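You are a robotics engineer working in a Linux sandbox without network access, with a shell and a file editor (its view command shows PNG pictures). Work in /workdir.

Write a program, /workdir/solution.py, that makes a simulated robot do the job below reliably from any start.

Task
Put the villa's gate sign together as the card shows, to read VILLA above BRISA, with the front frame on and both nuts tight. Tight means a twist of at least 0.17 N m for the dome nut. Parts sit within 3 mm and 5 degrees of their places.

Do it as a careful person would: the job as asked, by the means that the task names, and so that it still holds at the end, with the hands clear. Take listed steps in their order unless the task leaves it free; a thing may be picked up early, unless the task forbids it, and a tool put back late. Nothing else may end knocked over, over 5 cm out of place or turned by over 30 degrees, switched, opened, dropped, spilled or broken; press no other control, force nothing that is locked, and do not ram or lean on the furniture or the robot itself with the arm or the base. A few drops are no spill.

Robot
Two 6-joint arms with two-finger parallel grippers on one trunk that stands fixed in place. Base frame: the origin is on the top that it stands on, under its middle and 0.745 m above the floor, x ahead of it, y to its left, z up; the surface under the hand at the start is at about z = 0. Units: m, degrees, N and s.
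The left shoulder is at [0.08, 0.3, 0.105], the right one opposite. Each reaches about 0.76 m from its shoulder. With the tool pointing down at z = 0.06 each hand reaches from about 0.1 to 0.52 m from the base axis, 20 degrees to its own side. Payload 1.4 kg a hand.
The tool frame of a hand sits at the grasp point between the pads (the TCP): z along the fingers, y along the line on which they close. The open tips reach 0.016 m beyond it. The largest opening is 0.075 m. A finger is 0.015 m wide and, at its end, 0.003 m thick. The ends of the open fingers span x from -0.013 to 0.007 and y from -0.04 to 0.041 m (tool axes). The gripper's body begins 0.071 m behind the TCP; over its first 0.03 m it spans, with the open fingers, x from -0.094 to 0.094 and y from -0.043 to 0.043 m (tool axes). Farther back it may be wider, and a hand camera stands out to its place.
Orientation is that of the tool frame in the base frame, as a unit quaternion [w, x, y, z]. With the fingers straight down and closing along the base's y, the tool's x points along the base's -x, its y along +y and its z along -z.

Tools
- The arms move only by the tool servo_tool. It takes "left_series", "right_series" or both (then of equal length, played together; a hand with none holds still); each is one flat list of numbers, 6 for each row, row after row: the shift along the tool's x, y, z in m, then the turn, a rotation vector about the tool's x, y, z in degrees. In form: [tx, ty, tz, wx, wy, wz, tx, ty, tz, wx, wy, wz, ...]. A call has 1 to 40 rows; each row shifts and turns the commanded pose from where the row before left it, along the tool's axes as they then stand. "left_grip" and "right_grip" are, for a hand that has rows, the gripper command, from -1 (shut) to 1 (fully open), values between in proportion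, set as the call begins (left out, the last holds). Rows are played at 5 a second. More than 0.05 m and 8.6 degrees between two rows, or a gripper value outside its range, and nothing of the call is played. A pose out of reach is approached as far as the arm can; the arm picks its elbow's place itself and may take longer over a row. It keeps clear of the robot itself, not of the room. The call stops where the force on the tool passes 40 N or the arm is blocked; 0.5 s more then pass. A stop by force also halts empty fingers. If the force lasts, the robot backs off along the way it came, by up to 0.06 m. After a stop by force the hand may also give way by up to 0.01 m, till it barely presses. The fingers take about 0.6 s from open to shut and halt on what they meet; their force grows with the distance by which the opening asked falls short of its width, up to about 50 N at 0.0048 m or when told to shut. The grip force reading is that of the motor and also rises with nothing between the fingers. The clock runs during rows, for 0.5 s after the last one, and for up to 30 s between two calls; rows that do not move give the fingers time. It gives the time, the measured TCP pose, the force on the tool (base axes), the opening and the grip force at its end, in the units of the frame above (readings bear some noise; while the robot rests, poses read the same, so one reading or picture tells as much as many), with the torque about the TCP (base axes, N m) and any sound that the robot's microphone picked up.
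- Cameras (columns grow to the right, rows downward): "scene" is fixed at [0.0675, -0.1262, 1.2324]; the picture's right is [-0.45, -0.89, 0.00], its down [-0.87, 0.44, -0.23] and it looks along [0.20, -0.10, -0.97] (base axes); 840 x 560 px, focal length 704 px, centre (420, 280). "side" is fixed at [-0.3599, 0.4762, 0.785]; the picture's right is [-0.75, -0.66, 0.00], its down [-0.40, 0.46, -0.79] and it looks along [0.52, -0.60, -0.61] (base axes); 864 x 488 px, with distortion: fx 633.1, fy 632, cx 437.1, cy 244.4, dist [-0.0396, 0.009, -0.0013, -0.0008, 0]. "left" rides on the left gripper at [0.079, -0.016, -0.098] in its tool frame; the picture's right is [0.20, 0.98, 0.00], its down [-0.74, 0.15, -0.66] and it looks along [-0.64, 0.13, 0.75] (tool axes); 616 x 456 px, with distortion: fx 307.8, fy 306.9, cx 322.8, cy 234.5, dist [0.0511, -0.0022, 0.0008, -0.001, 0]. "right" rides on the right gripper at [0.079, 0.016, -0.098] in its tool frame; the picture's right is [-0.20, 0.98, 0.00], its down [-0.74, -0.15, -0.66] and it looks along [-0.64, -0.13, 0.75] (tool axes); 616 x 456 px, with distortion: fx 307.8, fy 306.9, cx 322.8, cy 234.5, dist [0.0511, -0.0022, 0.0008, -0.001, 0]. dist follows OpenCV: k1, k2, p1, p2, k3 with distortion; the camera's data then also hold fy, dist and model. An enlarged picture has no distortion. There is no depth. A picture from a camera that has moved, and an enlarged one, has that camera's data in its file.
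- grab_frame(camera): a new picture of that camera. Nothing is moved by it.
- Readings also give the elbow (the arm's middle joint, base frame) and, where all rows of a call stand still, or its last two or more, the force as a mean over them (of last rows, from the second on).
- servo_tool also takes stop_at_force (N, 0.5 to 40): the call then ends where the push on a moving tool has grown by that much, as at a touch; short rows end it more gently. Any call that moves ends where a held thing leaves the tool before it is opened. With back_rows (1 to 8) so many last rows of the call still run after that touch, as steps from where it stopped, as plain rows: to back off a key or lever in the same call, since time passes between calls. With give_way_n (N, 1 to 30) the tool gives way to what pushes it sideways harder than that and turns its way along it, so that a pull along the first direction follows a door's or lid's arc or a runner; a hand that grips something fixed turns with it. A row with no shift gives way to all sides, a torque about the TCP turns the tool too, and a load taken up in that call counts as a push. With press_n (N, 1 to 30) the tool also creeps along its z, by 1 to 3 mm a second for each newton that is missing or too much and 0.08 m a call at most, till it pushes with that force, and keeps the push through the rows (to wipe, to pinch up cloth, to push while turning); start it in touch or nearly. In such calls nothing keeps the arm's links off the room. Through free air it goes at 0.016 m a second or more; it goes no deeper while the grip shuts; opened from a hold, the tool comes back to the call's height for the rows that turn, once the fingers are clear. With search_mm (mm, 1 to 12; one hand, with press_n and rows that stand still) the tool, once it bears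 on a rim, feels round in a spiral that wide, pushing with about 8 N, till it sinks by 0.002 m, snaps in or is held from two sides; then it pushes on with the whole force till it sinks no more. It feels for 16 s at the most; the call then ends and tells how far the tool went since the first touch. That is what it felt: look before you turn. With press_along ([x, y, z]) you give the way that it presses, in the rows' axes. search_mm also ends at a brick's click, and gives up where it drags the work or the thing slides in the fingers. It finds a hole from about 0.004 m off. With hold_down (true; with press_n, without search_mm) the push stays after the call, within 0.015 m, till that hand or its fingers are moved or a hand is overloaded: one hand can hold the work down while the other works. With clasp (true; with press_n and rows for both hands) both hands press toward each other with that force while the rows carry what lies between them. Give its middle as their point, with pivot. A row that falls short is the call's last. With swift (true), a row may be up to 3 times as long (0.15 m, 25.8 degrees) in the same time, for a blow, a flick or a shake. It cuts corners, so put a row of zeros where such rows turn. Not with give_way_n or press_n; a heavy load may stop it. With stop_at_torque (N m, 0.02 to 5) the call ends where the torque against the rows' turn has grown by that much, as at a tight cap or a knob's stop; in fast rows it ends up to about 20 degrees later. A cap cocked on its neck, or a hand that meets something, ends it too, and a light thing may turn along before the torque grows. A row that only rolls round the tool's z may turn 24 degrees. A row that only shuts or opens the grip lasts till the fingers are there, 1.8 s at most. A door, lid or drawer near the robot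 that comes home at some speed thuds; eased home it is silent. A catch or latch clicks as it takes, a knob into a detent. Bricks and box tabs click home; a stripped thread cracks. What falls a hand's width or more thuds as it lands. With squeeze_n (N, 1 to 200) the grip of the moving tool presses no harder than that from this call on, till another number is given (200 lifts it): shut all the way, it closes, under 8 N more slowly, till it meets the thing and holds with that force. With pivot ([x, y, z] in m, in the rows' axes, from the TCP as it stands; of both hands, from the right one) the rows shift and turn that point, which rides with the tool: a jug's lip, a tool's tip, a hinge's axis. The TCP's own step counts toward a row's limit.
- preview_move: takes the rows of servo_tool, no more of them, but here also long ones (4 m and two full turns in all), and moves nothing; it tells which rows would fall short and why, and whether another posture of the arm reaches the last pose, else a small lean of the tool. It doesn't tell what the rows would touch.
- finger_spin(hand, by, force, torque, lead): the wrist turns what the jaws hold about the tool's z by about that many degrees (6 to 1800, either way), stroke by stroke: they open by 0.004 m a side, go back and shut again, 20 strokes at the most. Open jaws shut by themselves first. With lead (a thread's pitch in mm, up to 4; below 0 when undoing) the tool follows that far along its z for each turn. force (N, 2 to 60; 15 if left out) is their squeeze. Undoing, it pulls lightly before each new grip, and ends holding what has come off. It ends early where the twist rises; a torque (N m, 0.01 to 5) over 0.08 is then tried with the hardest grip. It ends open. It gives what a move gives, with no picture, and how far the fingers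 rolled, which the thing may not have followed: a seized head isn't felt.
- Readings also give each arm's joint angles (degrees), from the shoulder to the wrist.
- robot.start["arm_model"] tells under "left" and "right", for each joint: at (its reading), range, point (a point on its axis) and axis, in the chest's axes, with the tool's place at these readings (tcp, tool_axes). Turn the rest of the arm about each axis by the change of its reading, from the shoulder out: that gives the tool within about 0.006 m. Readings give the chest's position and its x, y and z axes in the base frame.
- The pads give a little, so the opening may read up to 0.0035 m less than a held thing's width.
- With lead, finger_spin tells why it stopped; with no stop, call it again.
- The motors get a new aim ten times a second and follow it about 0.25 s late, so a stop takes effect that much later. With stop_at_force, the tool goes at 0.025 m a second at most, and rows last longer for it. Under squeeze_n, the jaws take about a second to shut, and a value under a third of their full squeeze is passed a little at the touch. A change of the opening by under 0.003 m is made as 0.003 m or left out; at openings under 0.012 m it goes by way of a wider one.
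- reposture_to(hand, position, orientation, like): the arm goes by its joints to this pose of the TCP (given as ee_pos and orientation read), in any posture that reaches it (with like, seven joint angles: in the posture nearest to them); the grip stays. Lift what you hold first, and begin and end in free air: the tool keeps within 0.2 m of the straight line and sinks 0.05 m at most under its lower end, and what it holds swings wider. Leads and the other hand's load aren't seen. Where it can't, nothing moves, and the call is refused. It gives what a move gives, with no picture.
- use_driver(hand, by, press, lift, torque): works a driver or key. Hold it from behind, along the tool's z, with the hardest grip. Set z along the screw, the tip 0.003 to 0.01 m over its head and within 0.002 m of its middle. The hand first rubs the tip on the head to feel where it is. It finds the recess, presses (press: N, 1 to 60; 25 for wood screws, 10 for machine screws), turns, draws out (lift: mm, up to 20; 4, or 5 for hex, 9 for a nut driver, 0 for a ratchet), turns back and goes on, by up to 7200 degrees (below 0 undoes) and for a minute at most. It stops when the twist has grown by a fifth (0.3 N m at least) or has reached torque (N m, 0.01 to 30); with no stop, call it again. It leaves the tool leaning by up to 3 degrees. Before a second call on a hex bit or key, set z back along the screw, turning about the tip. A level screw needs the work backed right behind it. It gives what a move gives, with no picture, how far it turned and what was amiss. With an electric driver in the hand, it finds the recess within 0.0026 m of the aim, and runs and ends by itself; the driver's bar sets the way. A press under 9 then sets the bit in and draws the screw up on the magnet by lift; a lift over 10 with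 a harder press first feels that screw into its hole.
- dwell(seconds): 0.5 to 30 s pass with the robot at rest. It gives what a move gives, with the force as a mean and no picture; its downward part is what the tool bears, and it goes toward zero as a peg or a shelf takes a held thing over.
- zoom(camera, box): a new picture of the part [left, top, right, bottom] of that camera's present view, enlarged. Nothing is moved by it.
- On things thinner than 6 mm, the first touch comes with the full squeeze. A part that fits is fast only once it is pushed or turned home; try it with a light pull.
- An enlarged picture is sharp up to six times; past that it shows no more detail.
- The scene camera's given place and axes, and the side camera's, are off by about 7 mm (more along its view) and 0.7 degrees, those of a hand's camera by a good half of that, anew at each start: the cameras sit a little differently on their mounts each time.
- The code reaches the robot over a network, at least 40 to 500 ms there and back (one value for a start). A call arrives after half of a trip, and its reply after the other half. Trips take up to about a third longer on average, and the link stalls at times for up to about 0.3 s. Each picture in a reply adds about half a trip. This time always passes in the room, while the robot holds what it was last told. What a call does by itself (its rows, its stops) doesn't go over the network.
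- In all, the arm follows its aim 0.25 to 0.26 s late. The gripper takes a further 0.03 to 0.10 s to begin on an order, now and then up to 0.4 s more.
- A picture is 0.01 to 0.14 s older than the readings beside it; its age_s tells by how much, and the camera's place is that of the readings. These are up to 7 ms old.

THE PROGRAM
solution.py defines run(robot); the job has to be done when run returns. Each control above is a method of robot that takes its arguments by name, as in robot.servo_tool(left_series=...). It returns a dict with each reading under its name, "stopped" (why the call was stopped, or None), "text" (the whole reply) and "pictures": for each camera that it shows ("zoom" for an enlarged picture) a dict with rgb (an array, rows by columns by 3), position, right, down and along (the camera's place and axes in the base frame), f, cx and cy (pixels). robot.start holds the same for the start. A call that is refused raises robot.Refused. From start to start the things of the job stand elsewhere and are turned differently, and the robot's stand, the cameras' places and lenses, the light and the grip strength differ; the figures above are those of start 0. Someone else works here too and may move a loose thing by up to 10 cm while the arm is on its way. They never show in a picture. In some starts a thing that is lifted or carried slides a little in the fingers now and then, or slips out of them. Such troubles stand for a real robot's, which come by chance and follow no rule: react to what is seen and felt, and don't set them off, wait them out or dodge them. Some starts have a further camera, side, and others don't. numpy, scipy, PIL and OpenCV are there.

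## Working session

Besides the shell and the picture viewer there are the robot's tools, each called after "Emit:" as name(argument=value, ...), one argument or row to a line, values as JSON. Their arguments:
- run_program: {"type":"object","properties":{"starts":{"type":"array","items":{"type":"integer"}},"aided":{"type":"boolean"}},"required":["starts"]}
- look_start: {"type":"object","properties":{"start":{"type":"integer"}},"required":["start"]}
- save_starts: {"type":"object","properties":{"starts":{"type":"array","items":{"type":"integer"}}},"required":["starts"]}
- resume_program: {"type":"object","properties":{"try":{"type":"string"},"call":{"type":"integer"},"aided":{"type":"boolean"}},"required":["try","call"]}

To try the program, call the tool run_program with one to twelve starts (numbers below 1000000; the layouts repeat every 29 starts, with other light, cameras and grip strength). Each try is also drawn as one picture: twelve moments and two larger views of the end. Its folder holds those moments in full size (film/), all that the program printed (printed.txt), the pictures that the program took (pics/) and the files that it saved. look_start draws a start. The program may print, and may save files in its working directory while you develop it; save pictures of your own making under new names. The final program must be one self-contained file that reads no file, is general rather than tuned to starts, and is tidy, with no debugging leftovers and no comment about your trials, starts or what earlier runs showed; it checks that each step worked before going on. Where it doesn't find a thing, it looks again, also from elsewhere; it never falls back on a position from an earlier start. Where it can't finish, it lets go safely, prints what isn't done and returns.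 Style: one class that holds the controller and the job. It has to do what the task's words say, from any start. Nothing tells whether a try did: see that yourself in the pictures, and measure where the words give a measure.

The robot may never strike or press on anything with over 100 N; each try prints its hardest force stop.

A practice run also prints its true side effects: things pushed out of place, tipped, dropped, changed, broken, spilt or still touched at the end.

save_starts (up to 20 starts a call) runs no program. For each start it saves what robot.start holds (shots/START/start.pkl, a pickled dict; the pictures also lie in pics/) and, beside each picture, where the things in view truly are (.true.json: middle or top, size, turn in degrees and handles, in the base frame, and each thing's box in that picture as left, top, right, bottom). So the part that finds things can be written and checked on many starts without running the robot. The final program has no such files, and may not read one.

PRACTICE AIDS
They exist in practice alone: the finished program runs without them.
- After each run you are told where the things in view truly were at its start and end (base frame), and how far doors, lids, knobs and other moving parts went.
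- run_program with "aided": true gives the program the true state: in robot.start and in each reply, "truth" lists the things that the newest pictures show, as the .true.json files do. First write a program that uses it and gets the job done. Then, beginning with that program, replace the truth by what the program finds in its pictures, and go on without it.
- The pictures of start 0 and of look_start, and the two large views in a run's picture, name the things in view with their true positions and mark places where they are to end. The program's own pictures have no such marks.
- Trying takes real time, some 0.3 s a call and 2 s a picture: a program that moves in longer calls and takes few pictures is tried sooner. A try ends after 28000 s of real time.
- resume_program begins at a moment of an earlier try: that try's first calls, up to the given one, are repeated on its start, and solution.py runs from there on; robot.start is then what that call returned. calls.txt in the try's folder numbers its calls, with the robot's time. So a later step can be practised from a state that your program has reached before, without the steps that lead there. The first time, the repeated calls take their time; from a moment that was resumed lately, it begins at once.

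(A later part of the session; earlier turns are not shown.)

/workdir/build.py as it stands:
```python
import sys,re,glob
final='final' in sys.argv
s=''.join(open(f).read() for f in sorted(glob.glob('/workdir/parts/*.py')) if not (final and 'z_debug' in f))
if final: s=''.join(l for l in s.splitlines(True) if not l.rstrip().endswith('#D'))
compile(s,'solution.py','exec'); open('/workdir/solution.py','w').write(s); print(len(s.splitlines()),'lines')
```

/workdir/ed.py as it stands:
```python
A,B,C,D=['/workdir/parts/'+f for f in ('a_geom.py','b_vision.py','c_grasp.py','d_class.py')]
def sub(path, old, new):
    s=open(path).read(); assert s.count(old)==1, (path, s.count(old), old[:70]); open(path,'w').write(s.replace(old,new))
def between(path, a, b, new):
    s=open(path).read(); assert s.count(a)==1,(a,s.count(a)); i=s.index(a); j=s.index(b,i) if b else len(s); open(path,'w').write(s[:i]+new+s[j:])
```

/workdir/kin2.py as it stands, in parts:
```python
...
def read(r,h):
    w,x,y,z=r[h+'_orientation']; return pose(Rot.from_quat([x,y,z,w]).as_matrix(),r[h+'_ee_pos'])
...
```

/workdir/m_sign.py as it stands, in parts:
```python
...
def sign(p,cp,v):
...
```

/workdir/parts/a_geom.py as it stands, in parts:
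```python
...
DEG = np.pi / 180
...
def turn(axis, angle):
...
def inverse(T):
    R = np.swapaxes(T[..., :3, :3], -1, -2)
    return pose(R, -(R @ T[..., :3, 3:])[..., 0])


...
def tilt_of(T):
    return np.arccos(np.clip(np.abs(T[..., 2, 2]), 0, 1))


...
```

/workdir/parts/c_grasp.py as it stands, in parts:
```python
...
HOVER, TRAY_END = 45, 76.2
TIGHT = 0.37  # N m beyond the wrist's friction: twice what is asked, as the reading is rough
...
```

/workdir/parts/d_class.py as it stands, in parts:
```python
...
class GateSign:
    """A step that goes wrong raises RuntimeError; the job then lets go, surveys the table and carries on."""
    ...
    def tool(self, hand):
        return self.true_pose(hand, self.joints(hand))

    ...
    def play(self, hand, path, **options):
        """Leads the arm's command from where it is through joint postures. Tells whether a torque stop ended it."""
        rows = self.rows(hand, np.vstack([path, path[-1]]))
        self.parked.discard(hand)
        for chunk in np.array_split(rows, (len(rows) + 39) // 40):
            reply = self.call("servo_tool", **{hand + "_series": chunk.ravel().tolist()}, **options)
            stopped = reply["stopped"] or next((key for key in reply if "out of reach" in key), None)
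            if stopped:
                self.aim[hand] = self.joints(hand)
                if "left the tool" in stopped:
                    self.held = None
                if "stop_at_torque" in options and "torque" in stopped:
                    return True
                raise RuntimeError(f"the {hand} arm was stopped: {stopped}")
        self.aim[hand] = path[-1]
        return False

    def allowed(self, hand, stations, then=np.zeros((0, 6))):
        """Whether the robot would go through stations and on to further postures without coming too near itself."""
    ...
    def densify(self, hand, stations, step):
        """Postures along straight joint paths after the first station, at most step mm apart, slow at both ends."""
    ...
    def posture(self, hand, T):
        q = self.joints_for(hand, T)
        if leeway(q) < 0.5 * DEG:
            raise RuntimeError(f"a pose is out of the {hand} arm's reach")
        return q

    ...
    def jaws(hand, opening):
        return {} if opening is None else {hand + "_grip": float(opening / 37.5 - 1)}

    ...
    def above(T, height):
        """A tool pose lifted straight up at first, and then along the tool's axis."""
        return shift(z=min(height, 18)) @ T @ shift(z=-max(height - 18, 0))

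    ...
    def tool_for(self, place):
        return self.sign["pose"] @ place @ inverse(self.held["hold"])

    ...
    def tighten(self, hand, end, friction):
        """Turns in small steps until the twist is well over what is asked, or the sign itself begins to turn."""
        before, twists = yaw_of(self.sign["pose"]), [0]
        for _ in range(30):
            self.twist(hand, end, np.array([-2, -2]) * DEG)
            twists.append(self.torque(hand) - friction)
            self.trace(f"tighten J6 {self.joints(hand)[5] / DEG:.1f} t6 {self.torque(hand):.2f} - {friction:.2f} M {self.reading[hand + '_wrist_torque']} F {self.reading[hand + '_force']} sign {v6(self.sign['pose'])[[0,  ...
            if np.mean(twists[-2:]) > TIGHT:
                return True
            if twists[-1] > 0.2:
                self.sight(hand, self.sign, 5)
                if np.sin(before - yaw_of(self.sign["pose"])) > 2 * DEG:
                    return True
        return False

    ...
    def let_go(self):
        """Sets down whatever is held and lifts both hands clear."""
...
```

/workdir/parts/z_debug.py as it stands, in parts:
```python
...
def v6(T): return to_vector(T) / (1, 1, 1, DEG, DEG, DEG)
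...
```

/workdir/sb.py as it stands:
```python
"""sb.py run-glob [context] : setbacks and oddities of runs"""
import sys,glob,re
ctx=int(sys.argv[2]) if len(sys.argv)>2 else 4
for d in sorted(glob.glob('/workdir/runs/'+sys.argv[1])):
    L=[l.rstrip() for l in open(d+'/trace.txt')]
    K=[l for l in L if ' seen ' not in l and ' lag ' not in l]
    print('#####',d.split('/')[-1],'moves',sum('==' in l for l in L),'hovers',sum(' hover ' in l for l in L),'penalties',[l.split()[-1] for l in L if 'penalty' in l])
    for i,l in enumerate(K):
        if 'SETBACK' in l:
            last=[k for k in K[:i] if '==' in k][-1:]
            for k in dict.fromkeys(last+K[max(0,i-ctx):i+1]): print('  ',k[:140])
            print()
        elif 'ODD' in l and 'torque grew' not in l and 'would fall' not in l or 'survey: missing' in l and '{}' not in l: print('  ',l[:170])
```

Emit:
run_program(
  starts=[24,25,26,48,29,38,42,30],
)

```text
start 24: the program ran to its end; ended at 1411 s after 753 calls; force stops 0; side effects: none; picture: runs/042_start24/film.png
truly, at the start (base frame, m): letter tile middle [0.168, -0.145, 0.005], turned 117.0 degrees; letter tile middle [0.153, 0.248, 0.005], turned 78.0 degrees; letter tile middle [0.496, 0.125, 0.005], turned -37.0 degrees; letter tile middle [0.545, 0.369, 0.005], turned -36.0 degrees; letter tile middle [0.194, -0.052, 0.005], turned -122.0 degrees; letter tile middle [0.189, 0.424, 0.005], turned 35.0 degrees; letter tile middle [0.32, -0.277, 0.005], turned -179.0 degrees; letter tile middle [0.307, -0.179, 0.005], turned -117.0 degrees; letter tile middle [0.11, 0.5, 0.005], turned -73.0 degrees; letter tile middle [0.468, 0.246, 0.005], turned -121.0 degrees; front frame middle [0.523, -0.08, 0.017],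 turned -86.0 degrees; dome nut middle [0.441, 0.371, 0.009], turned -96.0 degrees; dome nut middle [0.409, 0.42, 0.009], turned -121.0 degrees; clay flower pot middle [0.405, -0.37, 0.038], turned -90.0 degrees; sign back middle [0.334, 0.15, 0.013], turned -90.0 degrees; frame rest middle [0.523, -0.08, 0.007], turned -86.0 degrees
truly, at the end (base frame, m): letter tile middle [0.355, 0.21, 0.008], turned -91.0 degrees; letter tile middle [0.286, 0.152, 0.008], turned -91.0 degrees; letter tile middle [0.353, 0.119, 0.008], turned -91.0 degrees; letter tile middle [0.354, 0.149, 0.008], turned -91.0 degrees; letter tile middle [0.352, 0.089, 0.008], turned -91.0 degrees; letter tile middle [0.288, 0.213, 0.008], turned -91.0 degrees; letter tile middle [0.287, 0.183, 0.008], turned -91.0 degrees; letter tile middle [0.354, 0.18, 0.008], turned -92.0 degrees; letter tile middle [0.286, 0.121, 0.008], turned -91.0 degrees; letter tile middle [0.285, 0.091, 0.008], turned -91.0 degrees; front frame middle [0.32, 0.151, 0.015], turned -91.0 degrees; dome nut middle [0.318, 0.051, 0.027], turned 23.0 degrees; dome nut middle [0.322, 0.251, 0.027], turned 15.0 degrees
Setback: the tile is not where it was
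The sign is together and both nuts are tight.

start 25: the program ran to its end; ended at 1310 s after 696 calls; force stops 0; side effects: none; picture: runs/042_start25/film.png
truly, at the start (base frame, m): letter tile middle [0.198, -0.484, 0.005], turned 64.0 degrees; letter tile middle [0.489, 0.007, 0.005], turned -6.0 degrees; letter tile middle [0.316, -0.286, 0.005], turned 69.0 degrees; letter tile middle [0.346, 0.203, 0.005], turned -86.0 degrees; letter tile middle [0.298, -0.476, 0.005], turned -175.0 degrees; letter tile middle [0.472, 0.303, 0.005], turned -55.0 degrees; letter tile middle [0.199, -0.347, 0.005], turned 67.0 degrees; letter tile middle [0.156, -0.101, 0.005], turned 37.0 degrees; letter tile middle [0.152, 0.056, 0.005], turned -67.0 degrees; letter tile middle [0.502, 0.221, 0.005], turned -52.0 degrees; front frame middle [0.534, -0.34, 0.017], turned -93.0 degrees; dome nut middle [0.514, 0.154, 0.009], turned -92.0 degrees; dome nut middle [0.408, 0.147, 0.009], turned 22.0 degrees; clay flower pot middle [0.435, 0.45, 0.043], turned -90.0 degrees; frame rest middle [0.534, -0.34, 0.007], turned -93.0 degrees; sign back middle [0.334, -0.05, 0.013], turned -90.0 degrees
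truly, at the end (base frame, m): letter tile middle [0.354, 0.011, 0.008], turned -90.0 degrees; letter tile middle [0.354, -0.019, 0.008], turned -90.0 degrees; letter tile middle [0.354, -0.049, 0.008], turned -90.0 degrees; letter tile middle [0.353, -0.079, 0.008], turned -90.0 degrees; letter tile middle [0.286, -0.111, 0.008], turned -90.0 degrees; letter tile middle [0.286, 0.011, 0.008], turned -90.0 degrees; letter tile middle [0.287, -0.019, 0.008], turned -91.0 degrees; letter tile middle [0.286, -0.05, 0.008], turned -90.0 degrees; letter tile middle [0.286, -0.081, 0.008], turned -90.0 degrees; letter tile middle [0.353, -0.11, 0.008], turned -90.0 degrees; front frame middle [0.32, -0.05, 0.015], turned -91.0 degrees; dome nut middle [0.319, -0.15, 0.027], turned 176.0 degrees; dome nut middle [0.32, 0.05, 0.027], turned -19.0 degrees
Setback: the tile is not where it was
The sign is together and both nuts are tight.

start 26: the program ran to its end; ended at 1174 s after 645 calls; force stops 0; side effects: none; picture: runs/042_start26/film.png
truly, at the start (base frame, m): letter tile middle [0.149, -0.478, 0.005], turned -57.0 degrees; letter tile middle [0.198, -0.219, 0.005], turned -26.0 degrees; letter tile middle [0.538, -0.23, 0.005], turned 132.0 degrees; letter tile middle [0.095, -0.016, 0.005], turned 137.0 degrees; letter tile middle [0.332, -0.418, 0.005], turned 178.0 degrees; letter tile middle [0.245, 0.106, 0.005], turned 32.0 degrees; letter tile middle [0.187, -0.402, 0.005], turned -56.0 degrees; letter tile middle [0.313, -0.339, 0.005], turned 64.0 degrees; letter tile middle [0.415, 0.133, 0.005], turned -66.0 degrees; letter tile middle [0.402, 0.021, 0.005], turned -37.0 degrees; front frame middle [0.511, -0.405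, 0.017], turned -91.0 degrees; dome nut middle [0.524, -0.089, 0.009], turned 174.0 degrees; dome nut middle [0.339, 0.017, 0.009], turned 143.0 degrees; clay flower pot middle [0.435, 0.35, 0.043], turned -90.0 degrees; frame rest middle [0.511, -0.405, 0.007], turned -91.0 degrees; sign back middle [0.334, -0.15, 0.013], turned -90.0 degrees
truly, at the end (base frame, m): letter tile middle [0.353, -0.09, 0.008], turned -90.0 degrees; letter tile middle [0.354, -0.121, 0.008], turned -90.0 degrees; letter tile middle [0.354, -0.181, 0.008], turned -90.0 degrees; letter tile middle [0.354, -0.151, 0.008], turned -90.0 degrees; letter tile middle [0.286, -0.211, 0.008], turned -90.0 degrees; letter tile middle [0.287, -0.09, 0.008], turned -90.0 degrees; letter tile middle [0.287, -0.121, 0.008], turned -90.0 degrees; letter tile middle [0.287, -0.151, 0.008], turned -90.0 degrees; letter tile middle [0.287, -0.181, 0.008], turned -90.0 degrees; letter tile middle [0.354, -0.211, 0.008], turned -90.0 degrees; front frame middle [0.321, -0.151, 0.015], turned -90.0 degrees; dome nut middle [0.32, -0.05, 0.027], turned -142.0 degrees; dome nut middle [0.319, -0.25, 0.027], turned 84.0 degrees
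The sign is together and both nuts are tight.

start 48: the program ran to its end; ended at 1482 s after 767 calls; force stops 0; side effects: none; picture: runs/042_start48/film.png
truly, at the start (base frame, m): letter tile middle [0.282, -0.229, 0.005], turned -6.0 degrees; letter tile middle [0.225, 0.524, 0.005], turned -87.0 degrees; letter tile middle [0.196, -0.214, 0.005], turned 31.0 degrees; letter tile middle [0.193, 0.43, 0.005], turned 21.0 degrees; letter tile middle [0.514, 0.154, 0.005], turned 136.0 degrees; letter tile middle [0.397, 0.439, 0.005], turned -16.0 degrees; letter tile middle [0.116, 0.01, 0.005], turned -58.0 degrees; letter tile middle [0.18, 0.087, 0.005], turned -100.0 degrees; letter tile middle [0.421, 0.531, 0.005], turned 6.0 degrees; letter tile middle [0.489, 0.362, 0.005], turned -43.0 degrees; front frame middle [0.457, -0.144, 0.017], turned -109.0 degrees; dome nut middle [0.513, 0.259, 0.009], turned 78.0 degrees; dome nut middle [0.381, 0.335, 0.009], turned -63.0 degrees; clay flower pot middle [0.405, -0.37, 0.038], turned -90.0 degrees; sign back middle [0.334, 0.15, 0.013], turned -90.0 degrees; frame rest middle [0.457, -0.144, 0.007], turned -109.0 degrees
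truly, at the end (base frame, m): letter tile middle [0.353, 0.21, 0.008], turned -91.0 degrees; letter tile middle [0.353, 0.179, 0.008], turned -91.0 degrees; letter tile middle [0.353, 0.149, 0.008], turned -91.0 degrees; letter tile middle [0.353, 0.119, 0.008], turned -91.0 degrees; letter tile middle [0.285, 0.091, 0.008], turned -91.0 degrees; letter tile middle [0.287, 0.212, 0.008], turned -91.0 degrees; letter tile middle [0.286, 0.182, 0.008], turned -91.0 degrees; letter tile middle [0.285, 0.152, 0.008], turned -91.0 degrees; letter tile middle [0.286, 0.121, 0.008], turned -90.0 degrees; letter tile middle [0.352, 0.089, 0.008], turned -91.0 degrees; front frame middle [0.319, 0.15, 0.015], turned 89.0 degrees; dome nut middle [0.318, 0.05, 0.027], turned 14.0 degrees; dome nut middle [0.321, 0.25, 0.027], turned -94.0 degrees
The sign is together and both nuts are tight.

start 29: the program ran to its end; ended at 1196 s after 653 calls; force stops 0; side effects: none; picture: runs/042_start29/film.png
truly, at the start (base frame, m): letter tile middle [0.096, -0.519, 0.005], turned -89.0 degrees; letter tile middle [0.446, 0.086, 0.005], turned -62.0 degrees; letter tile middle [0.12, -0.642, 0.005], turned -82.0 degrees; letter tile middle [0.318, 0.033, 0.005], turned -40.0 degrees; letter tile middle [0.184, -0.385, 0.005], turned -114.0 degrees; letter tile middle [0.182, -0.077, 0.005], turned 146.0 degrees; letter tile middle [0.482, -0.333, 0.005], turned -128.0 degrees; letter tile middle [0.33, -0.512, 0.005], turned 163.0 degrees; letter tile middle [0.086, 0.0, 0.005], turned 173.0 degrees; letter tile middle [0.45, -0.004, 0.005], turned 9.0 degrees; front frame middle [0.514, -0.538, 0.017], turned -94.0 degrees; dome nut middle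 [0.49, -0.136, 0.009], turned 3.0 degrees; dome nut middle [0.539, -0.016, 0.009], turned -134.0 degrees; clay flower pot middle [0.435, 0.25, 0.043], turned -90.0 degrees; sign back middle [0.334, -0.25, 0.013], turned -90.0 degrees; frame rest middle [0.514, -0.538, 0.007], turned -94.0 degrees
truly, at the end (base frame, m): letter tile middle [0.353, -0.189, 0.008], turned -90.0 degrees; letter tile middle [0.287, -0.25, 0.008], turned -90.0 degrees; letter tile middle [0.354, -0.249, 0.008], turned -90.0 degrees; letter tile middle [0.354, -0.279, 0.008], turned -90.0 degrees; letter tile middle [0.287, -0.31, 0.008], turned -90.0 degrees; letter tile middle [0.287, -0.189, 0.008], turned -90.0 degrees; letter tile middle [0.287, -0.219, 0.008], turned -90.0 degrees; letter tile middle [0.354, -0.219, 0.008], turned -90.0 degrees; letter tile middle [0.287, -0.28, 0.008], turned -90.0 degrees; letter tile middle [0.354, -0.31, 0.008], turned -90.0 degrees; front frame middle [0.321, -0.25, 0.015], turned -90.0 degrees; dome nut middle [0.32, -0.35, 0.027], turned -40.0 degrees; dome nut middle [0.32, -0.15, 0.027], turned 10.0 degrees
The sign is together and both nuts are tight.

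start 38: the program ran to its end; ended at 1386 s after 712 calls; force stops 0; side effects: none; picture: runs/042_start38/film.png
truly, at the start (base frame, m): letter tile middle [0.221, -0.378, 0.005], turned -15.0 degrees; letter tile middle [0.565, 0.211, 0.005], turned -46.0 degrees; letter tile middle [0.517, -0.328, 0.005], turned 123.0 degrees; letter tile middle [0.161, 0.23, 0.005], turned 128.0 degrees; letter tile middle [0.204, -0.484, 0.005], turned 33.0 degrees; letter tile middle [0.378, 0.148, 0.005], turned -8.0 degrees; letter tile middle [0.495, -0.127, 0.005], turned -143.0 degrees; letter tile middle [0.314, -0.454, 0.005], turned -79.0 degrees; letter tile middle [0.339, 0.038, 0.005], turned -130.0 degrees; letter tile middle [0.182, 0.076, 0.005], turned 129.0 degrees; front frame middle [0.498, -0.45, 0.017], turned -93.0 degrees; dome nut middle [0.524, 0.048, 0.009], turned 60.0 degrees; dome nut middle [0.434, 0.005, 0.009], turned -26.0 degrees; clay flower pot middle [0.435, 0.35, 0.043], turned -90.0 degrees; sign back middle [0.334, -0.15, 0.013], turned -90.0 degrees; frame rest middle [0.498, -0.45, 0.007], turned -93.0 degrees
truly, at the end (base frame, m): letter tile middle [0.353, -0.089, 0.008], turned -91.0 degrees; letter tile middle [0.354, -0.12, 0.008], turned -90.0 degrees; letter tile middle [0.353, -0.181, 0.008], turned -90.0 degrees; letter tile middle [0.353, -0.151, 0.008], turned -90.0 degrees; letter tile middle [0.286, -0.211, 0.008], turned -90.0 degrees; letter tile middle [0.286, -0.089, 0.008], turned -90.0 degrees; letter tile middle [0.286, -0.121, 0.008], turned -90.0 degrees; letter tile middle [0.287, -0.151, 0.008], turned -90.0 degrees; letter tile middle [0.286, -0.181, 0.008], turned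 -90.0 degrees; letter tile middle [0.353, -0.211, 0.008], turned -90.0 degrees; front frame middle [0.32, -0.151, 0.015], turned -90.0 degrees; dome nut middle [0.32, -0.05, 0.027], turned 150.0 degrees; dome nut middle [0.319, -0.25, 0.027], turned 141.0 degrees
Setback: the tile is not where it was
The sign is together and both nuts are tight.

start 42: the program ran to its end; ended at 1706 s after 890 calls; force stops 0; side effects: none; picture: runs/042_start42/film.png
truly, at the start (base frame, m): letter tile middle [0.221, -0.243, 0.005], turned -146.0 degrees; letter tile middle [0.387, 0.159, 0.005], turned 126.0 degrees; letter tile middle [0.371, -0.236, 0.005], turned -27.0 degrees; letter tile middle [0.508, -0.128, 0.005], turned 97.0 degrees; letter tile middle [0.178, -0.123, 0.005], turned -18.0 degrees; letter tile middle [0.156, -0.02, 0.005], turned -63.0 degrees; letter tile middle [0.312, -0.315, 0.005], turned -114.0 degrees; letter tile middle [0.566, -0.196, 0.005], turned -6.0 degrees; letter tile middle [0.513, 0.169, 0.005], turned 155.0 degrees; letter tile middle [0.221, 0.115, 0.005], turned 38.0 degrees; front frame middle [0.527, -0.318, 0.017], turned -81.0 degrees; dome nut middle [0.562, -0.036, 0.009], turned 30.0 degrees; dome nut middle [0.325, 0.301, 0.009], turned -129.0 degrees; clay flower pot middle [0.435, 0.45, 0.043], turned -90.0 degrees; frame rest middle [0.527, -0.318, 0.007], turned -81.0 degrees; sign back middle [0.334, -0.05, 0.013], turned -90.0 degrees
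truly, at the end (base frame, m): letter tile middle [0.353, 0.011, 0.008], turned -90.0 degrees; letter tile middle [0.285, -0.049, 0.008], turned -90.0 degrees; letter tile middle [0.352, -0.051, 0.008], turned -90.0 degrees; letter tile middle [0.353, -0.081, 0.008], turned -90.0 degrees; letter tile middle [0.353, -0.111, 0.008], turned -90.0 degrees; letter tile middle [0.286, 0.011, 0.008], turned -90.0 degrees; letter tile middle [0.286, -0.019, 0.008], turned -90.0 degrees; letter tile middle [0.353, -0.021, 0.008], turned -90.0 degrees; letter tile middle [0.286, -0.079, 0.008], turned -90.0 degrees; letter tile middle [0.286, -0.11, 0.008], turned -90.0 degrees; front frame middle [0.319, -0.049, 0.015], turned -90.0 degrees; dome nut middle [0.32, -0.15, 0.027], turned 19.0 degrees; dome nut middle [0.319, 0.05, 0.027], turned -178.0 degrees
Setback: the tile is not where it was
Setback: the right arm was stopped: stopped in row 19 (right hand): the held thing left the tool; the commanded pose is now the measured one
Setback: the left arm was stopped: stopped in row 6 (left hand): the held thing left the tool; the commanded pose is now the measured one
Setback: the right arm was stopped: stopped in row 10 (right hand): the held thing left the tool; the commanded pose is now the measured one
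The sign is together and both nuts are tight.

start 30: the program ran to its end; ended at 1651 s after 783 calls; force stops 0; side effects: none; picture: runs/042_start30/film.png
truly, at the start (base frame, m): letter tile middle [0.284, -0.377, 0.005], turned 85.0 degrees; letter tile middle [0.145, 0.046, 0.005], turned 43.0 degrees; letter tile middle [0.308, -0.28, 0.005], turned -81.0 degrees; letter tile middle [0.519, -0.044, 0.005], turned -146.0 degrees; letter tile middle [0.151, -0.255, 0.005], turned -38.0 degrees; letter tile middle [0.513, 0.158, 0.005], turned -112.0 degrees; letter tile middle [0.513, -0.181, 0.005], turned 179.0 degrees; letter tile middle [0.144, -0.065, 0.005], turned 68.0 degrees; letter tile middle [0.265, 0.242, 0.005], turned 70.0 degrees; letter tile middle [0.202, 0.167, 0.005], turned -29.0 degrees; front frame middle [0.462, -0.354, 0.017], turned -74.0 degrees; dome nut middle [0.361, 0.155, 0.009], turned 15.0 degrees; dome nut middle [0.333, 0.25, 0.009], turned -128.0 degrees; frame rest middle [0.462, -0.354, 0.007], turned -74.0 degrees; clay flower pot middle [0.435, 0.45, 0.043], turned -90.0 degrees; sign back middle [0.334, -0.05, 0.013], turned -90.0 degrees
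truly, at the end (base frame, m): letter tile middle [0.353, 0.011, 0.008], turned -90.0 degrees; letter tile middle [0.285, -0.05, 0.008], turned -90.0 degrees; letter tile middle [0.353, -0.049, 0.008], turned -90.0 degrees; letter tile middle [0.353, -0.079, 0.008], turned -90.0 degrees; letter tile middle [0.353, -0.111, 0.008], turned -90.0 degrees; letter tile middle [0.285, 0.011, 0.008], turned -90.0 degrees; letter tile middle [0.286, -0.019, 0.008], turned -90.0 degrees; letter tile middle [0.353, -0.019, 0.008], turned -90.0 degrees; letter tile middle [0.285, -0.08, 0.008], turned -90.0 degrees; letter tile middle [0.286, -0.111, 0.008], turned -90.0 degrees; front frame middle [0.319, -0.05, 0.015], turned 90.0 degrees; dome nut middle [0.319, -0.15, 0.027], turned -47.0 degrees; dome nut middle [0.319, 0.05, 0.027], turned 7.0 degrees
Setback: the right arm was stopped: stopped in row 6 (right hand): the held thing left the tool; the commanded pose is now the measured one
The sign is together and both nuts are tight.
```

View /workdir/runs/042_start42/film.png

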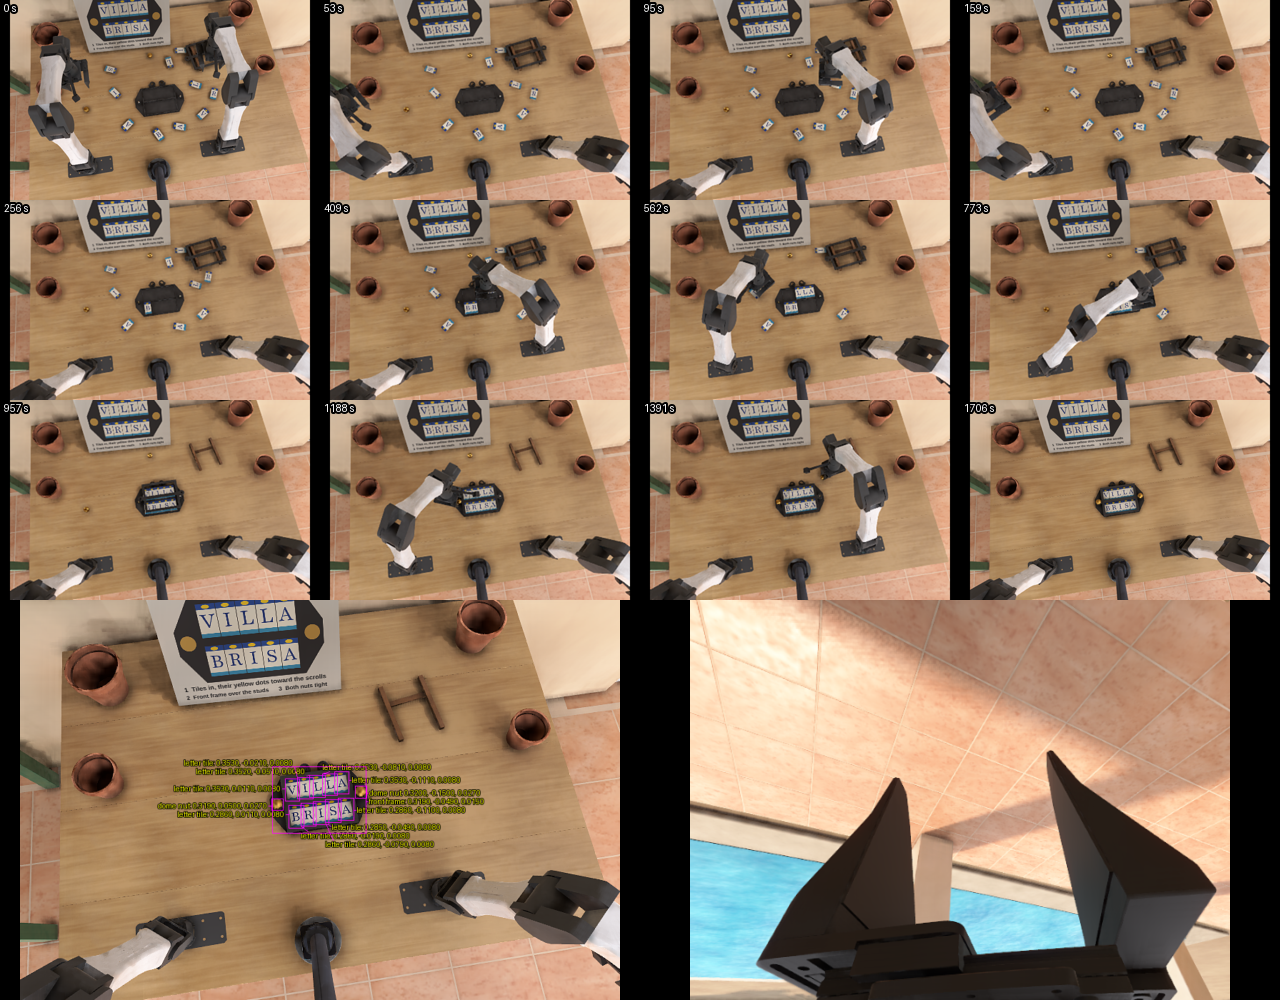

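```bash
cd /workdir; for d in runs/042_*; do echo $d; awk '/tighten/{n++; last=$0; t[n]=$7-$9; next} /nut at/{z=$8} n && !/tighten/ && !/sight/{printf "  steps %d z %s:", n, z; for(i=(n>6?n-6:1);i<=n;i++) printf " %.2f", t[i]; print ""; n=0}' $d/trace.txt; grep "depth error\|drop " $d/trace.txt | awk '{printf "%s %s; ", $3, $NF} END{print ""}'; done
```

```text
runs/042_start24
  steps 12 z 18.22: 0.10 0.24 0.32 0.29 0.32 0.40 0.38
  steps 30 z 18.09: 0.10 0.06 -0.05 -0.09 -0.08 0.03 0.19
  steps 9 z 18.04: 0.02 -0.06 -0.06 0.06 0.19 0.36 0.43
depth -0.02; drop 2.18; depth -0.85; drop 2.21; 
runs/042_start25
  steps 12 z 18.52: 0.20 0.25 0.19 0.27 0.38 0.36 0.41
  steps 20 z 18.61: 0.21 0.23 0.25 0.30 0.38 0.36 0.39
depth -0.14; drop 2.24; depth 0.94; drop 2.21; 
runs/042_start26
  steps 11 z 17.99: 0.18 0.26 0.33 0.34 0.35 0.39 0.37
  steps 25 z 18.79: 0.14 0.23 0.14 0.32 0.34 0.35 0.40
depth -0.01; drop 2.35; depth 1.18; drop 2.14; 
runs/042_start29
  steps 18 z 18.01: 0.14 0.23 0.21 0.29 0.27 0.40 0.40
  steps 15 z 18.43: 0.08 0.18 0.23 0.23 0.27 0.35 0.45
depth -1.66; drop 2.42; depth -0.76; drop 2.49; 
runs/042_start30
  steps 18 z 18.28: 0.13 0.19 0.22 0.26 0.27 0.38 0.46
  steps 19 z 18.74: 0.20 0.22 0.26 0.21 0.28 0.37 0.48
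depth 0.77; drop 2.42; depth 1.28; drop 2.46; 
runs/042_start38
  steps 10 z 18.29: 0.25 0.18 0.23 0.31 0.36 0.34 0.43
  steps 14 z 18.77: 0.21 0.25 0.22 0.26 0.29 0.36 0.41
depth 0.25; drop 2.55; depth 0.51; drop 2.49; 
runs/042_start42
  steps 9 z 18.25: 0.21 0.18 0.20 0.33 0.23 0.32 0.44
  steps 12 z 18.11: 0.18 0.28 0.18 0.26 0.22 0.34 0.43
depth -0.69; drop 2.61; depth -0.61; drop 2.37; 
runs/042_start48
  steps 22 z 18.33: 0.03 -0.07 0.00 0.12 0.29 0.35 0.47
  steps 25 z 18.00: 0.18 0.20 0.22 0.23 0.26 0.39 0.46
depth 0.46; drop 2.37; depth -1.91; drop 3.01; 
```

```bash
cd /workdir; grep -h ODD runs/042_*/trace.txt | cut -d' ' -f3- | cut -c1-150 | sort | uniq -c | sort -rn | head; grep "tighten\|nut at\|stroke" runs/042_start24/trace.txt | tail -52 | cut -c1-150; cat exp/x1[0-3].py | head -80
```

```text
      6 ODD {'right hand would fall short': "row 28, 29, 30, 31, 32, 33, 34, 35, 36, 37, 38, 39 (row 28: the arm would meet the robot's"} None
      2 ODD {} stopped in row 5 (left hand): the torque grew by the amount asked; the commanded pose is now the measured one
      2 ODD {} stopped in row 25 (right hand): the torque grew by the amount asked; the commanded pose is now the measured one
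      2 ODD {} stopped in row 23 (right hand): the torque grew by the amount asked; the commanded pose is now the measured one
      1 ODD {} stopped in row 9 (right hand): the torque grew by the amount asked; the commanded pose is now the measured one
      1 ODD {} stopped in row 6 (right hand): the held thing left the tool; the commanded pose is now the measured one
      1 ODD {} stopped in row 6 (left hand): the torque grew by the amount asked; the commanded pose is now the measured one
      1 ODD {} stopped in row 6 (left hand): the held thing left the tool; the commanded pose is now the measured one
      1 ODD {} stopped in row 5 (right hand): the torque grew by the amount asked; the commanded pose is now the measured one
      1 ODD {} stopped in row 28 (right hand): the torque grew by the amount asked; the commanded pose is now the measured one
653 1223s stroke stopped False J6 103 t6 0.02 M [-0.09, -0.02, 0.03] F [0.8, 0.1, 1.5] w 24.2
657 1233s [390] nut at 100.59 0.07 20.55 0.79 sign [310.71 163.06 -90.5 ]
659 1244s stroke stopped False J6 103 t6 -0.00 M [-0.1, -0.05, 0.03] F [0.8, -0.5, 0.5] w 24.0
663 1254s [392] nut at 100.61 0.12 20.09 0.76 sign [310.47 163.29 -90.54]
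665 1265s stroke stopped False J6 103 t6 -0.02 M [-0.05, 0.03, -0.01] F [0.6, -0.1, 0.9] w 22.9
669 1275s [394] nut at 100.62 0.03 19.61 0.69 sign [310.54 163.24 -90.53]
673 1288s stroke stopped False J6 103 t6 0.06 M [-0.06, -0.01, 0.05] F [0.8, 0.5, 0.3] w 23.4
677 1298s [397] nut at 100.53 -0.00 18.78 0.82 sign [310.65 163.1  -90.55]
679 1312s stroke stopped False J6 102 t6 0.08 M [-0.1, -0.04, 0.1] F [0.0, -0.6, -0.1] w 24.2
683 1322s [399] nut at 100.46 0.04 18.13 0.68 sign [310.62 163.18 -90.62]
685 1328s stroke stopped True J6 -71 t6 -0.09 M [0.08, 0.03, -0.12] F [1.3, -0.1, 1.4] w 22.7
689 1333s [401] nut at 100.44 0.05 18.09 0.76 sign [310.74 163.25 -90.71]
691 1337s tighten J6 -99.1 t6 0.08 - 0.01 M [-0.06, -0.1, 0.1] F [-0.1, 0.9, -0.3] sign [310.74 163.25 -90.71]
692 1338s tighten J6 -97.0 t6 0.12 - 0.01 M [-0.09, -0.12, 0.11] F [0.5, 0.6, -0.8] sign [310.74 163.25 -90.71]
693 1340s tighten J6 -95.6 t6 0.12 - 0.01 M [-0.04, -0.07, 0.14] F [-0.4, 0.4, -0.2] sign [310.74 163.25 -90.71]
694 1341s tighten J6 -93.4 t6 0.04 - 0.01 M [-0.12, -0.11, 0.1] F [-1.1, 1.0, -0.3] sign [310.74 163.25 -90.71]
695 1342s tighten J6 -91.4 t6 0.08 - 0.01 M [-0.02, -0.05, 0.15] F [-2.3, -0.3, 0.5] sign [310.74 163.25 -90.71]
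696 1343s tighten J6 -89.6 t6 0.24 - 0.01 M [0.04, 0.04, 0.18] F [1.0, -1.1, -1.3] sign [310.74 163.25 -90.71]
698 1345s tighten J6 -87.6 t6 0.09 - 0.01 M [-0.08, -0.07, 0.16] F [-1.6, 0.8, -0.6] sign [310.59 163.8  -90.69]
699 1346s tighten J6 -85.9 t6 0.26 - 0.01 M [0.05, 0.07, 0.22] F [0.1, -1.2, 0.0] sign [310.59 163.8  -90.69]
701 1348s tighten J6 -84.0 t6 0.17 - 0.01 M [0.05, 0.04, 0.16] F [0.3, -0.1, 0.8] sign [310.85 163.61 -90.91]
702 1349s tighten J6 -82.4 t6 0.19 - 0.01 M [0.01, 0.02, 0.24] F [-1.1, 0.6, -0.4] sign [310.85 163.61 -90.91]
703 1350s tighten J6 -80.3 t6 0.27 - 0.01 M [-0.01, -0.03, 0.29] F [-1.0, -0.4, 0.5] sign [310.85 163.61 -90.91]
705 1352s tighten J6 -79.0 t6 0.33 - 0.01 M [0.03, 0.04, 0.31] F [0.0, -0.6, 0.8] sign [310.52 163.85 -90.77]
707 1354s tighten J6 -76.8 t6 0.28 - 0.01 M [-0.09, -0.06, 0.31] F [-0.9, 0.3, -0.3] sign [310.57 163.52 -90.91]
709 1355s tighten J6 -75.3 t6 0.33 - 0.01 M [0.07, 0.1, 0.35] F [-0.5, 0.2, -0.2] sign [310.41 163.62 -90.95]
711 1357s tighten J6 -73.7 t6 0.37 - 0.01 M [0.1, 0.05, 0.36] F [-0.8, -0.9, 0.0] sign [310.36 163.57 -90.93]
713 1358s tighten J6 -71.6 t6 0.30 - 0.01 M [0.06, 0.02, 0.33] F [-1.4, -0.2, -0.1] sign [310.36 163.63 -90.92]
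715 1360s tighten J6 -70.2 t6 0.38 - 0.01 M [0.17, 0.11, 0.4] F [-0.6, 0.1, -1.0] sign [310.45 163.69 -90.99]
717 1362s tighten J6 -67.8 t6 0.37 - 0.01 M [0.1, 0.05, 0.39] F [-0.5, 0.1, 0.8] sign [310.51 163.74 -90.97]
719 1363s tighten J6 -65.7 t6 0.34 - 0.01 M [0.1, 0.06, 0.35] F [-0.4, -0.1, -0.4] sign [310.68 163.68 -91.16]
721 1365s tighten J6 -63.4 t6 0.32 - 0.01 M [-0.26, -0.1, 0.33] F [0.0, 0.4, -0.5] sign [310.6  163.68 -91.04]
723 1366s tighten J6 -61.1 t6 0.35 - 0.01 M [0.08, 0.01, 0.32] F [-1.0, -1.2, 2.1] sign [310.12 163.58 -90.92]
725 1368s tighten J6 -59.5 t6 0.24 - 0.01 M [0.12, 0.08, 0.22] F [-0.5, -0.7, 0.2] sign [310.54 163.54 -91.01]
727 1369s tighten J6 -57.0 t6 0.18 - 0.01 M [0.17, 0.06, 0.15] F [0.6, -0.5, 1.3] sign [310.37 163.52 -91.06]
728 1371s tighten J6 -55.1 t6 0.11 - 0.01 M [0.08, 0.09, 0.1] F [-0.6, -0.4, -0.6] sign [310.37 163.52 -91.06]
729 1372s tighten J6 -53.1 t6 0.07 - 0.01 M [0.12, 0.09, 0.03] F [0.2, -1.0, 0.5] sign [310.37 163.52 -91.06]
730 1373s tighten J6 -50.6 t6 -0.04 - 0.01 M [0.0, 0.01, 0.02] F [-1.0, 1.1, -1.0] sign [310.37 163.52 -91.06]
731 1374s tighten J6 -48.3 t6 -0.08 - 0.01 M [-0.15, -0.11, -0.05] F [-0.3, 0.7, 1.2] sign [310.37 163.52 -91.06]
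732 1376s tighten J6 -46.7 t6 -0.07 - 0.01 M [-0.19, -0.07, -0.03] F [0.1, 1.1, 0.1] sign [310.37 163.52 -91.06]
733 1377s tighten J6 -45.2 t6 0.04 - 0.01 M [-0.04, 0.02, 0.06] F [-1.3, 0.3, 0.6] sign [310.37 163.52 -91.06]
734 1378s tighten J6 -44.3 t6 0.20 - 0.01 M [-0.14, -0.03, 0.21] F [-0.6, 0.2, -0.1] sign [310.37 163.52 -91.06]
738 1384s [417] nut at 100.49 0.10 18.04 0.71 sign [310.31 163.51 -90.78]
740 1388s tighten J6 -98.2 t6 0.09 - 0.01 M [0.13, 0.19, 0.03] F [1.2, -0.5, 0.8] sign [310.31 163.51 -90.78]
741 1389s tighten J6 -96.0 t6 0.06 - 0.01 M [0.07, 0.22, 0.05] F [-0.1, -0.4, 0.2] sign [310.31 163.51 -90.78]
742 1390s tighten J6 -93.7 t6 0.03 - 0.01 M [0.06, 0.14, 0.02] F [1.0, 1.1, 0.6] sign [310.31 163.51 -90.78]
743 1392s tighten J6 -91.5 t6 -0.05 - 0.01 M [0.07, 0.21, -0.09] F [0.9, -0.4, 0.1] sign [310.31 163.51 -90.78]
744 1393s tighten J6 -89.2 t6 -0.05 - 0.01 M [-0.04, -0.17, 0.02] F [-1.5, 0.8, -0.2] sign [310.31 163.51 -90.78]
745 1394s tighten J6 -87.6 t6 0.07 - 0.01 M [0.11, 0.2, 0.05] F [0.3, -0.4, 1.2] sign [310.31 163.51 -90.78]
746 1396s tighten J6 -86.7 t6 0.20 - 0.01 M [0.19, 0.01, 0.18] F [0.1, -0.5, 1.6] sign [310.31 163.51 -90.78]
747 1397s tighten J6 -85.7 t6 0.37 - 0.01 M [0.26, 0.14, 0.32] F [0.3, -1.4, 0.6] sign [310.31 163.51 -90.78]
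749 1398s tighten J6 -84.0 t6 0.44 - 0.01 M [-0.07, -0.07, 0.44] F [-0.5, -0.6, 1.0] sign [310.35 163.21 -90.99]

def run(robot):
    print(robot.start['text'][:330])
    for cam,b in (('left',None),('side',[380,200,480,290]),('scene',[330,210,450,290])):
        r = robot.grab_frame(camera=cam) if b is None else robot.zoom(camera=cam, box=b)
        cv2.imwrite(f'z_{cam}.png', list(r['pictures'].values())[0]['rgb'][..., ::-1])

def run(robot):
    g = GateSign(robot)
    for _ in range(3):
        g.advance()
        if len(g.tiles) > 3: break

def run(robot):
    g = GateSign.__new__(GateSign); _init(g, Fake(robot)); hand='right'; g.scenery[:]=0
    for r in (500, 485, 450, 400, 330, 250, 160):
        T = max((flat(60+r*np.cos(.3), -300+r*np.sin(.3), y, 62) @ DOWN for y in np.arange(0,6.3,.3)), key=lambda T: leeway(g.joints_for(hand,shift(z=15)@T)))
        try:
            g.travel(hand, g.posture(hand, shift(z=15)@T))
            print('r',r,np.round(g.joints(hand)/DEG), 'dq', (g.posture(hand,T)-g.posture(hand,shift(z=15)@T))/DEG)
            E=[];H=[];X=[]
            for k in range(6):
                g.steer(hand, shift(z=15)@T); H.append(g.height_over(hand,T)-15); a=g.tool(hand)@shift(z=TIP)
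                E.append(g.sink(hand,T)); X.append((g.tool(hand)@shift(z=TIP)-a)[:2,3])
            print(' hover',np.array(H),'sink',np.array(E),'side',np.mean(X,0),np.std(X,0))
        except RuntimeError as e: print(r,e)
class Fake:
    def __init__(s, r): s.r=r; s.start={**pickle.load(open('/workdir/runs/030_start9/first.pkl','rb')), **{k:v for k,v in r.start.items() if k!='pictures'}}
    def __getattr__(s,k): return getattr(s.r,k)

def run(robot):
    g = GateSign(robot); del g.survey; g.verbose = True; g.avoided = []
    def show(): print([(p['kind'], np.round(v6(p['pose'])[[0, 1, 5]]), round(p['tilt']/DEG)) for p in g.loose])
    g.survey(); show()
    for _ in range(8):
        try: g.advance()
        except RuntimeError as e: print('trouble', e); g.let_go(); g.survey()
        show()
        if all(p['kind'] == 'nut' for p in g.loose): break
```

```bash
cd /workdir; cat exp/x15.py ex.sh; for d in runs/04[02]_* runs/039_*; do grep -h "gripped" $d/trace.txt | awk '{s+=$NF;n++} END{printf "%.0f ", s/n}'; done; echo; ls runs/042_start26/state*.pkl | head -20 | xargs -n1 basename | tr '\n' ' '; python3 sb.py '042_start42' | cut -c1-170 | head -50
```

```text
def run(robot):
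    g = GateSign(robot)
    drops = [(-120, -80, 70), (25, 12, 12), (60, -30, -35), (5, 4, 3), (0, 70, 90)]
    fit_frame = g.fit_frame
    def drop(hand, _, place):
        if not drops: return fit_frame(hand, _, place)
        x, y, a = drops.pop(0)
        print('drop', x, y, a)
        T = max((shift(x, y) @ place @ turn(2, s * a * DEG) for s in (1, -1)), key=lambda T: leeway(g.joints_for(hand, g.above(g.tool_for(T), 45))))
        g.travel(hand, g.posture(hand, g.above(g.tool_for(T), 45)))
        g.grip(hand, 30); g.held = None
        raise RuntimeError('dropped')
    g.fit_frame = drop
    surveyed, n = True, 0
    while g.frame is None and n < 26:
        n += 1
        try:
            (g.advance if surveyed else g.survey)(); surveyed = True
        except RuntimeError as e:
            print('Setback', e); g.note(f'SETBACK {e}'); surveyed = False; g.let_go()
    print('frame', g.frame is not None)
#!/bin/sh
cd /workdir && python3 build.py && cat exp/$1.py >> solution.py
50 54 50 50 54 52 54 60 52 53 58 50 58 51 60 54 54 53 52 59 55 50 
state0055.pkl state0086.pkl state0110.pkl state0141.pkl state0168.pkl state0195.pkl state0219.pkl state0249.pkl state0254.pkl state0256.pkl state0258.pkl state0287.pkl state0311.pkl state0337.pkl state0365.pkl state0495.pkl state0519.pkl ##### 042_start42 moves 25 hovers 70 penalties ['10', 'inf']
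   138 234s == tile R at [ 298. -319.    0. -115.] right cost 1.0 grasp 58 0.0 to (1, 1)
   138 234s routes right [  4.   0. 118.  60.  88. -62.] worst 0
   139 234s routes right [  4.   0. 118.  60.  88. -62.] worst 0
   142 240s [52] sight tile moved [-0.09 -1.46  0.24  0.15 -0.15  0.25] 0.93 91
   144 242s [53] sight tile moved [0. 0. 0. 0. 0. 0.] 0.00 0
   144 242s SETBACK the tile is not where it was

   562 943s ODD {} stopped in row 19 (right hand): the held thing left the tool; the commanded pose is now the measured one
   549 922s == frame None at [ 511. -322.   14.  -81.] right cost 1.8 grasp 13.8 0.0 to [309. -50. -91.]
   558 935s gripped 13.7 force 59.7
   560 938s [318] hold frame changed [-0.99 -0.14  0.63  0.41 -0.21  0.14] 0.94 166
   560 938s routes right [ 49.  26.  83.  68.  87. -42.] worst 0
   562 943s ODD {} stopped in row 19 (right hand): the held thing left the tool; the commanded pose is now the measured one
   562 943s SETBACK the right arm was stopped: stopped in row 19 (right hand): the held thing left the tool; the commanded pose is now the meas

   613 1029s ODD {} stopped in row 6 (left hand): the held thing left the tool; the commanded pose is now the measured one
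   596 997s == nut None at [317. 305.   0.  -0.] left cost 0.6 grasp 25.5 0.0 to -1
   609 1023s gripped 23.7 force 60.0
   611 1026s [350] hold nut changed [0.03 0.54 0.2  0.   0.   0.  ] 0.81 34
   611 1026s routes left [ -37.   19.   91.   72.   90. -101.] worst 0
   613 1029s ODD {} stopped in row 6 (left hand): the held thing left the tool; the commanded pose is now the measured one
   613 1029s SETBACK the left arm was stopped: stopped in row 6 (left hand): the held thing left the tool; the commanded pose is now the measur

   766 1394s ODD {} stopped in row 10 (right hand): the held thing left the tool; the commanded pose is now the measured one
   755 1376s == nut None at [ 407. -185.    0.    0.] right cost 0.1 grasp 25.5 0.0 to 1
   763 1389s sunk to [-0.08  0.89 -0.14 -0.    0.24  0.15]
   765 1390s [414] grip moved it [ 0.54  1.01  0.6  -4.25 -0.25  0.35] 0.86; planned [-0.03  0.49  0.56 -4.49 -0.31  0.33]
   765 1390s gripped 23.1 force 60.1
   766 1394s ODD {} stopped in row 10 (right hand): the held thing left the tool; the commanded pose is now the measured one
   766 1394s SETBACK the right arm was stopped: stopped in row 10 (right hand): the held thing left the tool; the commanded pose is now the mea
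```

```bash
cd /workdir; cat > /tmp/e.py <<'E'
from ed import *
sub(D,'''        """Turns in small steps until the twist is well over what is asked, or the sign itself begins to turn."""''',
'''        """Turns in small steps until the twist is well over what is asked, or turns the sign or slips the fingers."""''')
sub(D,'''                    return True
        return False

    def resume_nut''','''                    return True
        return bool(np.convolve(twists, np.ones(4) / 4).max() > 0.75 * TIGHT)

    def resume_nut''')
E
export PYTHONPATH=.:$PYTHONPATH; python3 /tmp/e.py
cat > exp/x16.py <<'E'

def run(robot):
    g = GateSign(robot); del g.survey
    rng = np.random.default_rng(int(open('/workdir/seed.txt').read()))
    carry, count = g.carry, [0]
    def drop(hand, place, height=HOVER):
        if rng.random() < 0.35 or count[0] >= 18: return carry(hand, place, height)
        count[0] += 1
        g.sign["pose"] = g.sign["mapped"]
        goal = g.posture(hand, g.above(g.tool_for(place), height))
        routes = g.routes(hand, goal); route = next((r for r in routes if g.allowed(hand, r)), routes[0])
        path = g.densify(hand, [g.aim[hand], *route], 24)
        k = int(np.clip(len(path) * rng.uniform(0.3, 1.1), 1, len(path) - 1))
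        g.play(hand, path[:k])
        T = g.tool(hand) @ g.held['hold']
        text = f"drop {count[0]} {g.held['letter']} at {v6(inverse(g.sign['pose']) @ T)[:3]} tilt {tilt_of(T) / DEG:.0f}"
        print(text); g.note(text)
        with suppress(RuntimeError): g.play(hand, path[k:k + 3], **g.jaws(hand, 75))
        g.held = None
        raise RuntimeError('dropped')
    g.carry = drop
    surveyed, n = True, 0
    while len(g.tiles) < 10 and n < 110:
        n += 1
        try:
            (g.advance if surveyed else g.survey)(); surveyed = True
        except RuntimeError as e:
            if 'dropped' not in str(e): print('Setback', e)
            g.note(f'SETBACK {e}'); surveyed = False; g.let_go()
            if 'not found' in str(e):
                n += 25
    print('tiles', len(g.tiles))
E
echo 1 > seed.txt; ./ex.sh x16; echo "/workdir/runs/042_start26 55" > resume.txt
```

```text
1832 lines
```

Emit:
resume_program(
  try="042_start26",
  call=55,
)

```text
start 26: the program ran to its end; ended at 2032 s after 1404 calls; force stops 0; side effects: none; picture: runs/043_start26/film.png
truly, at the start (base frame, m): letter tile middle [0.149, -0.478, 0.005], turned -57.0 degrees; letter tile middle [0.198, -0.219, 0.005], turned -26.0 degrees; letter tile middle [0.538, -0.23, 0.005], turned 132.0 degrees; letter tile middle [0.095, -0.016, 0.005], turned 137.0 degrees; letter tile middle [0.332, -0.418, 0.005], turned 178.0 degrees; letter tile middle [0.245, 0.106, 0.005], turned 32.0 degrees; letter tile middle [0.187, -0.402, 0.005], turned -56.0 degrees; letter tile middle [0.313, -0.339, 0.005], turned 64.0 degrees; letter tile middle [0.415, 0.133, 0.005], turned -66.0 degrees; letter tile middle [0.402, 0.021, 0.005], turned -37.0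 degrees; front frame middle [0.511, -0.405, 0.017], turned -91.0 degrees; dome nut middle [0.524, -0.089, 0.009], turned 174.0 degrees; dome nut middle [0.339, 0.017, 0.009], turned 143.0 degrees; clay flower pot middle [0.435, 0.35, 0.043], turned -90.0 degrees; frame rest middle [0.511, -0.405, 0.007], turned -91.0 degrees; sign back middle [0.334, -0.15, 0.013], turned -90.0 degrees
truly, at the end (base frame, m): letter tile middle [0.149, -0.478, 0.005], turned -57.0 degrees; letter tile middle [0.287, -0.149, 0.009], turned -90.0 degrees; letter tile middle [0.354, -0.181, 0.009], turned -90.0 degrees; letter tile middle [0.353, -0.151, 0.009], turned -90.0 degrees; letter tile middle [0.354, -0.211, 0.009], turned -90.0 degrees; letter tile middle [0.287, -0.089, 0.009], turned -90.0 degrees; letter tile middle [0.287, -0.119, 0.009], turned -90.0 degrees; letter tile middle [0.35, -0.12, 0.011], turned -90.0 degrees; letter tile middle [0.287, -0.179, 0.009], turned -90.0 degrees; letter tile middle [0.286, -0.211, 0.009], turned -90.0 degrees; front frame middle [0.511, -0.405, 0.017], turned -91.0 degrees; dome nut middle [0.524, -0.089, 0.009], turned 174.0 degrees; dome nut middle [0.339, 0.017, 0.009], turned 143.0 degrees; clay flower pot middle [0.405, -0.67, 0.038], turned -90.0 degrees; clay flower pot middle [0.435, 0.35, 0.043], turned -90.0 degrees; frame rest middle [0.511, -0.405, 0.007], turned -91.0 degrees
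Setback the tile is not where it was
drop 1 A at [ 58.37 -34.4   58.1 ] tilt 1
drop 2 B at [-158.64  -44.28   75.46] tilt 3
drop 3 B at [-58.16 -35.56  53.82] tilt 1
drop 4 B at [-79.46 -51.93  56.39] tilt 1
drop 5 L at [38.67 70.96 71.3 ] tilt 4
drop 6 R at [122.5  -33.27  43.82] tilt 6
drop 7 R at [ 78.37 -29.91  53.79] tilt 7
drop 8 R at [-106.29  -76.3    52.13] tilt 0
drop 9 I at [ 87.85 -34.9   53.55] tilt 1
drop 10 I at [  5.31 -34.73  56.27] tilt 1
drop 11 I at [-12.83 -43.25  58.87] tilt 2
drop 12 I at [-44.75 -94.31  51.23] tilt 9
drop 13 S at [-53.65  33.62  61.98] tilt 1
drop 14 A at [ 46.2  -29.52  61.72] tilt 1
drop 15 A at [ 60.32 -35.33  57.16] tilt 1
drop 16 L at [-49.51 -56.33  48.  ] tilt 14
drop 17 I at [-30.91  30.19  57.67] tilt 1
Setback no part is within reach
Setback no part is within reach
Setback no part is within reach
Setback no part is within reach
Setback no part is within reach
Setback no part is within reach
Setback no part is within reach
Setback no part is within reach
Setback no part is within reach
Setback no part is within reach
Setback no part is within reach
Setback no part is within reach
Setback no part is within reach
Setback no part is within reach
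Setback no part is within reach
Setback no part is within reach
Setback no part is within reach
Setback no part is within reach
Setback no part is within reach
Setback no part is within reach
Setback no part is within reach
Setback no part is within reach
Setback no part is within reach
Setback no part is within reach
Setback no part is within reach
Setback no part is within reach
tiles 8
```

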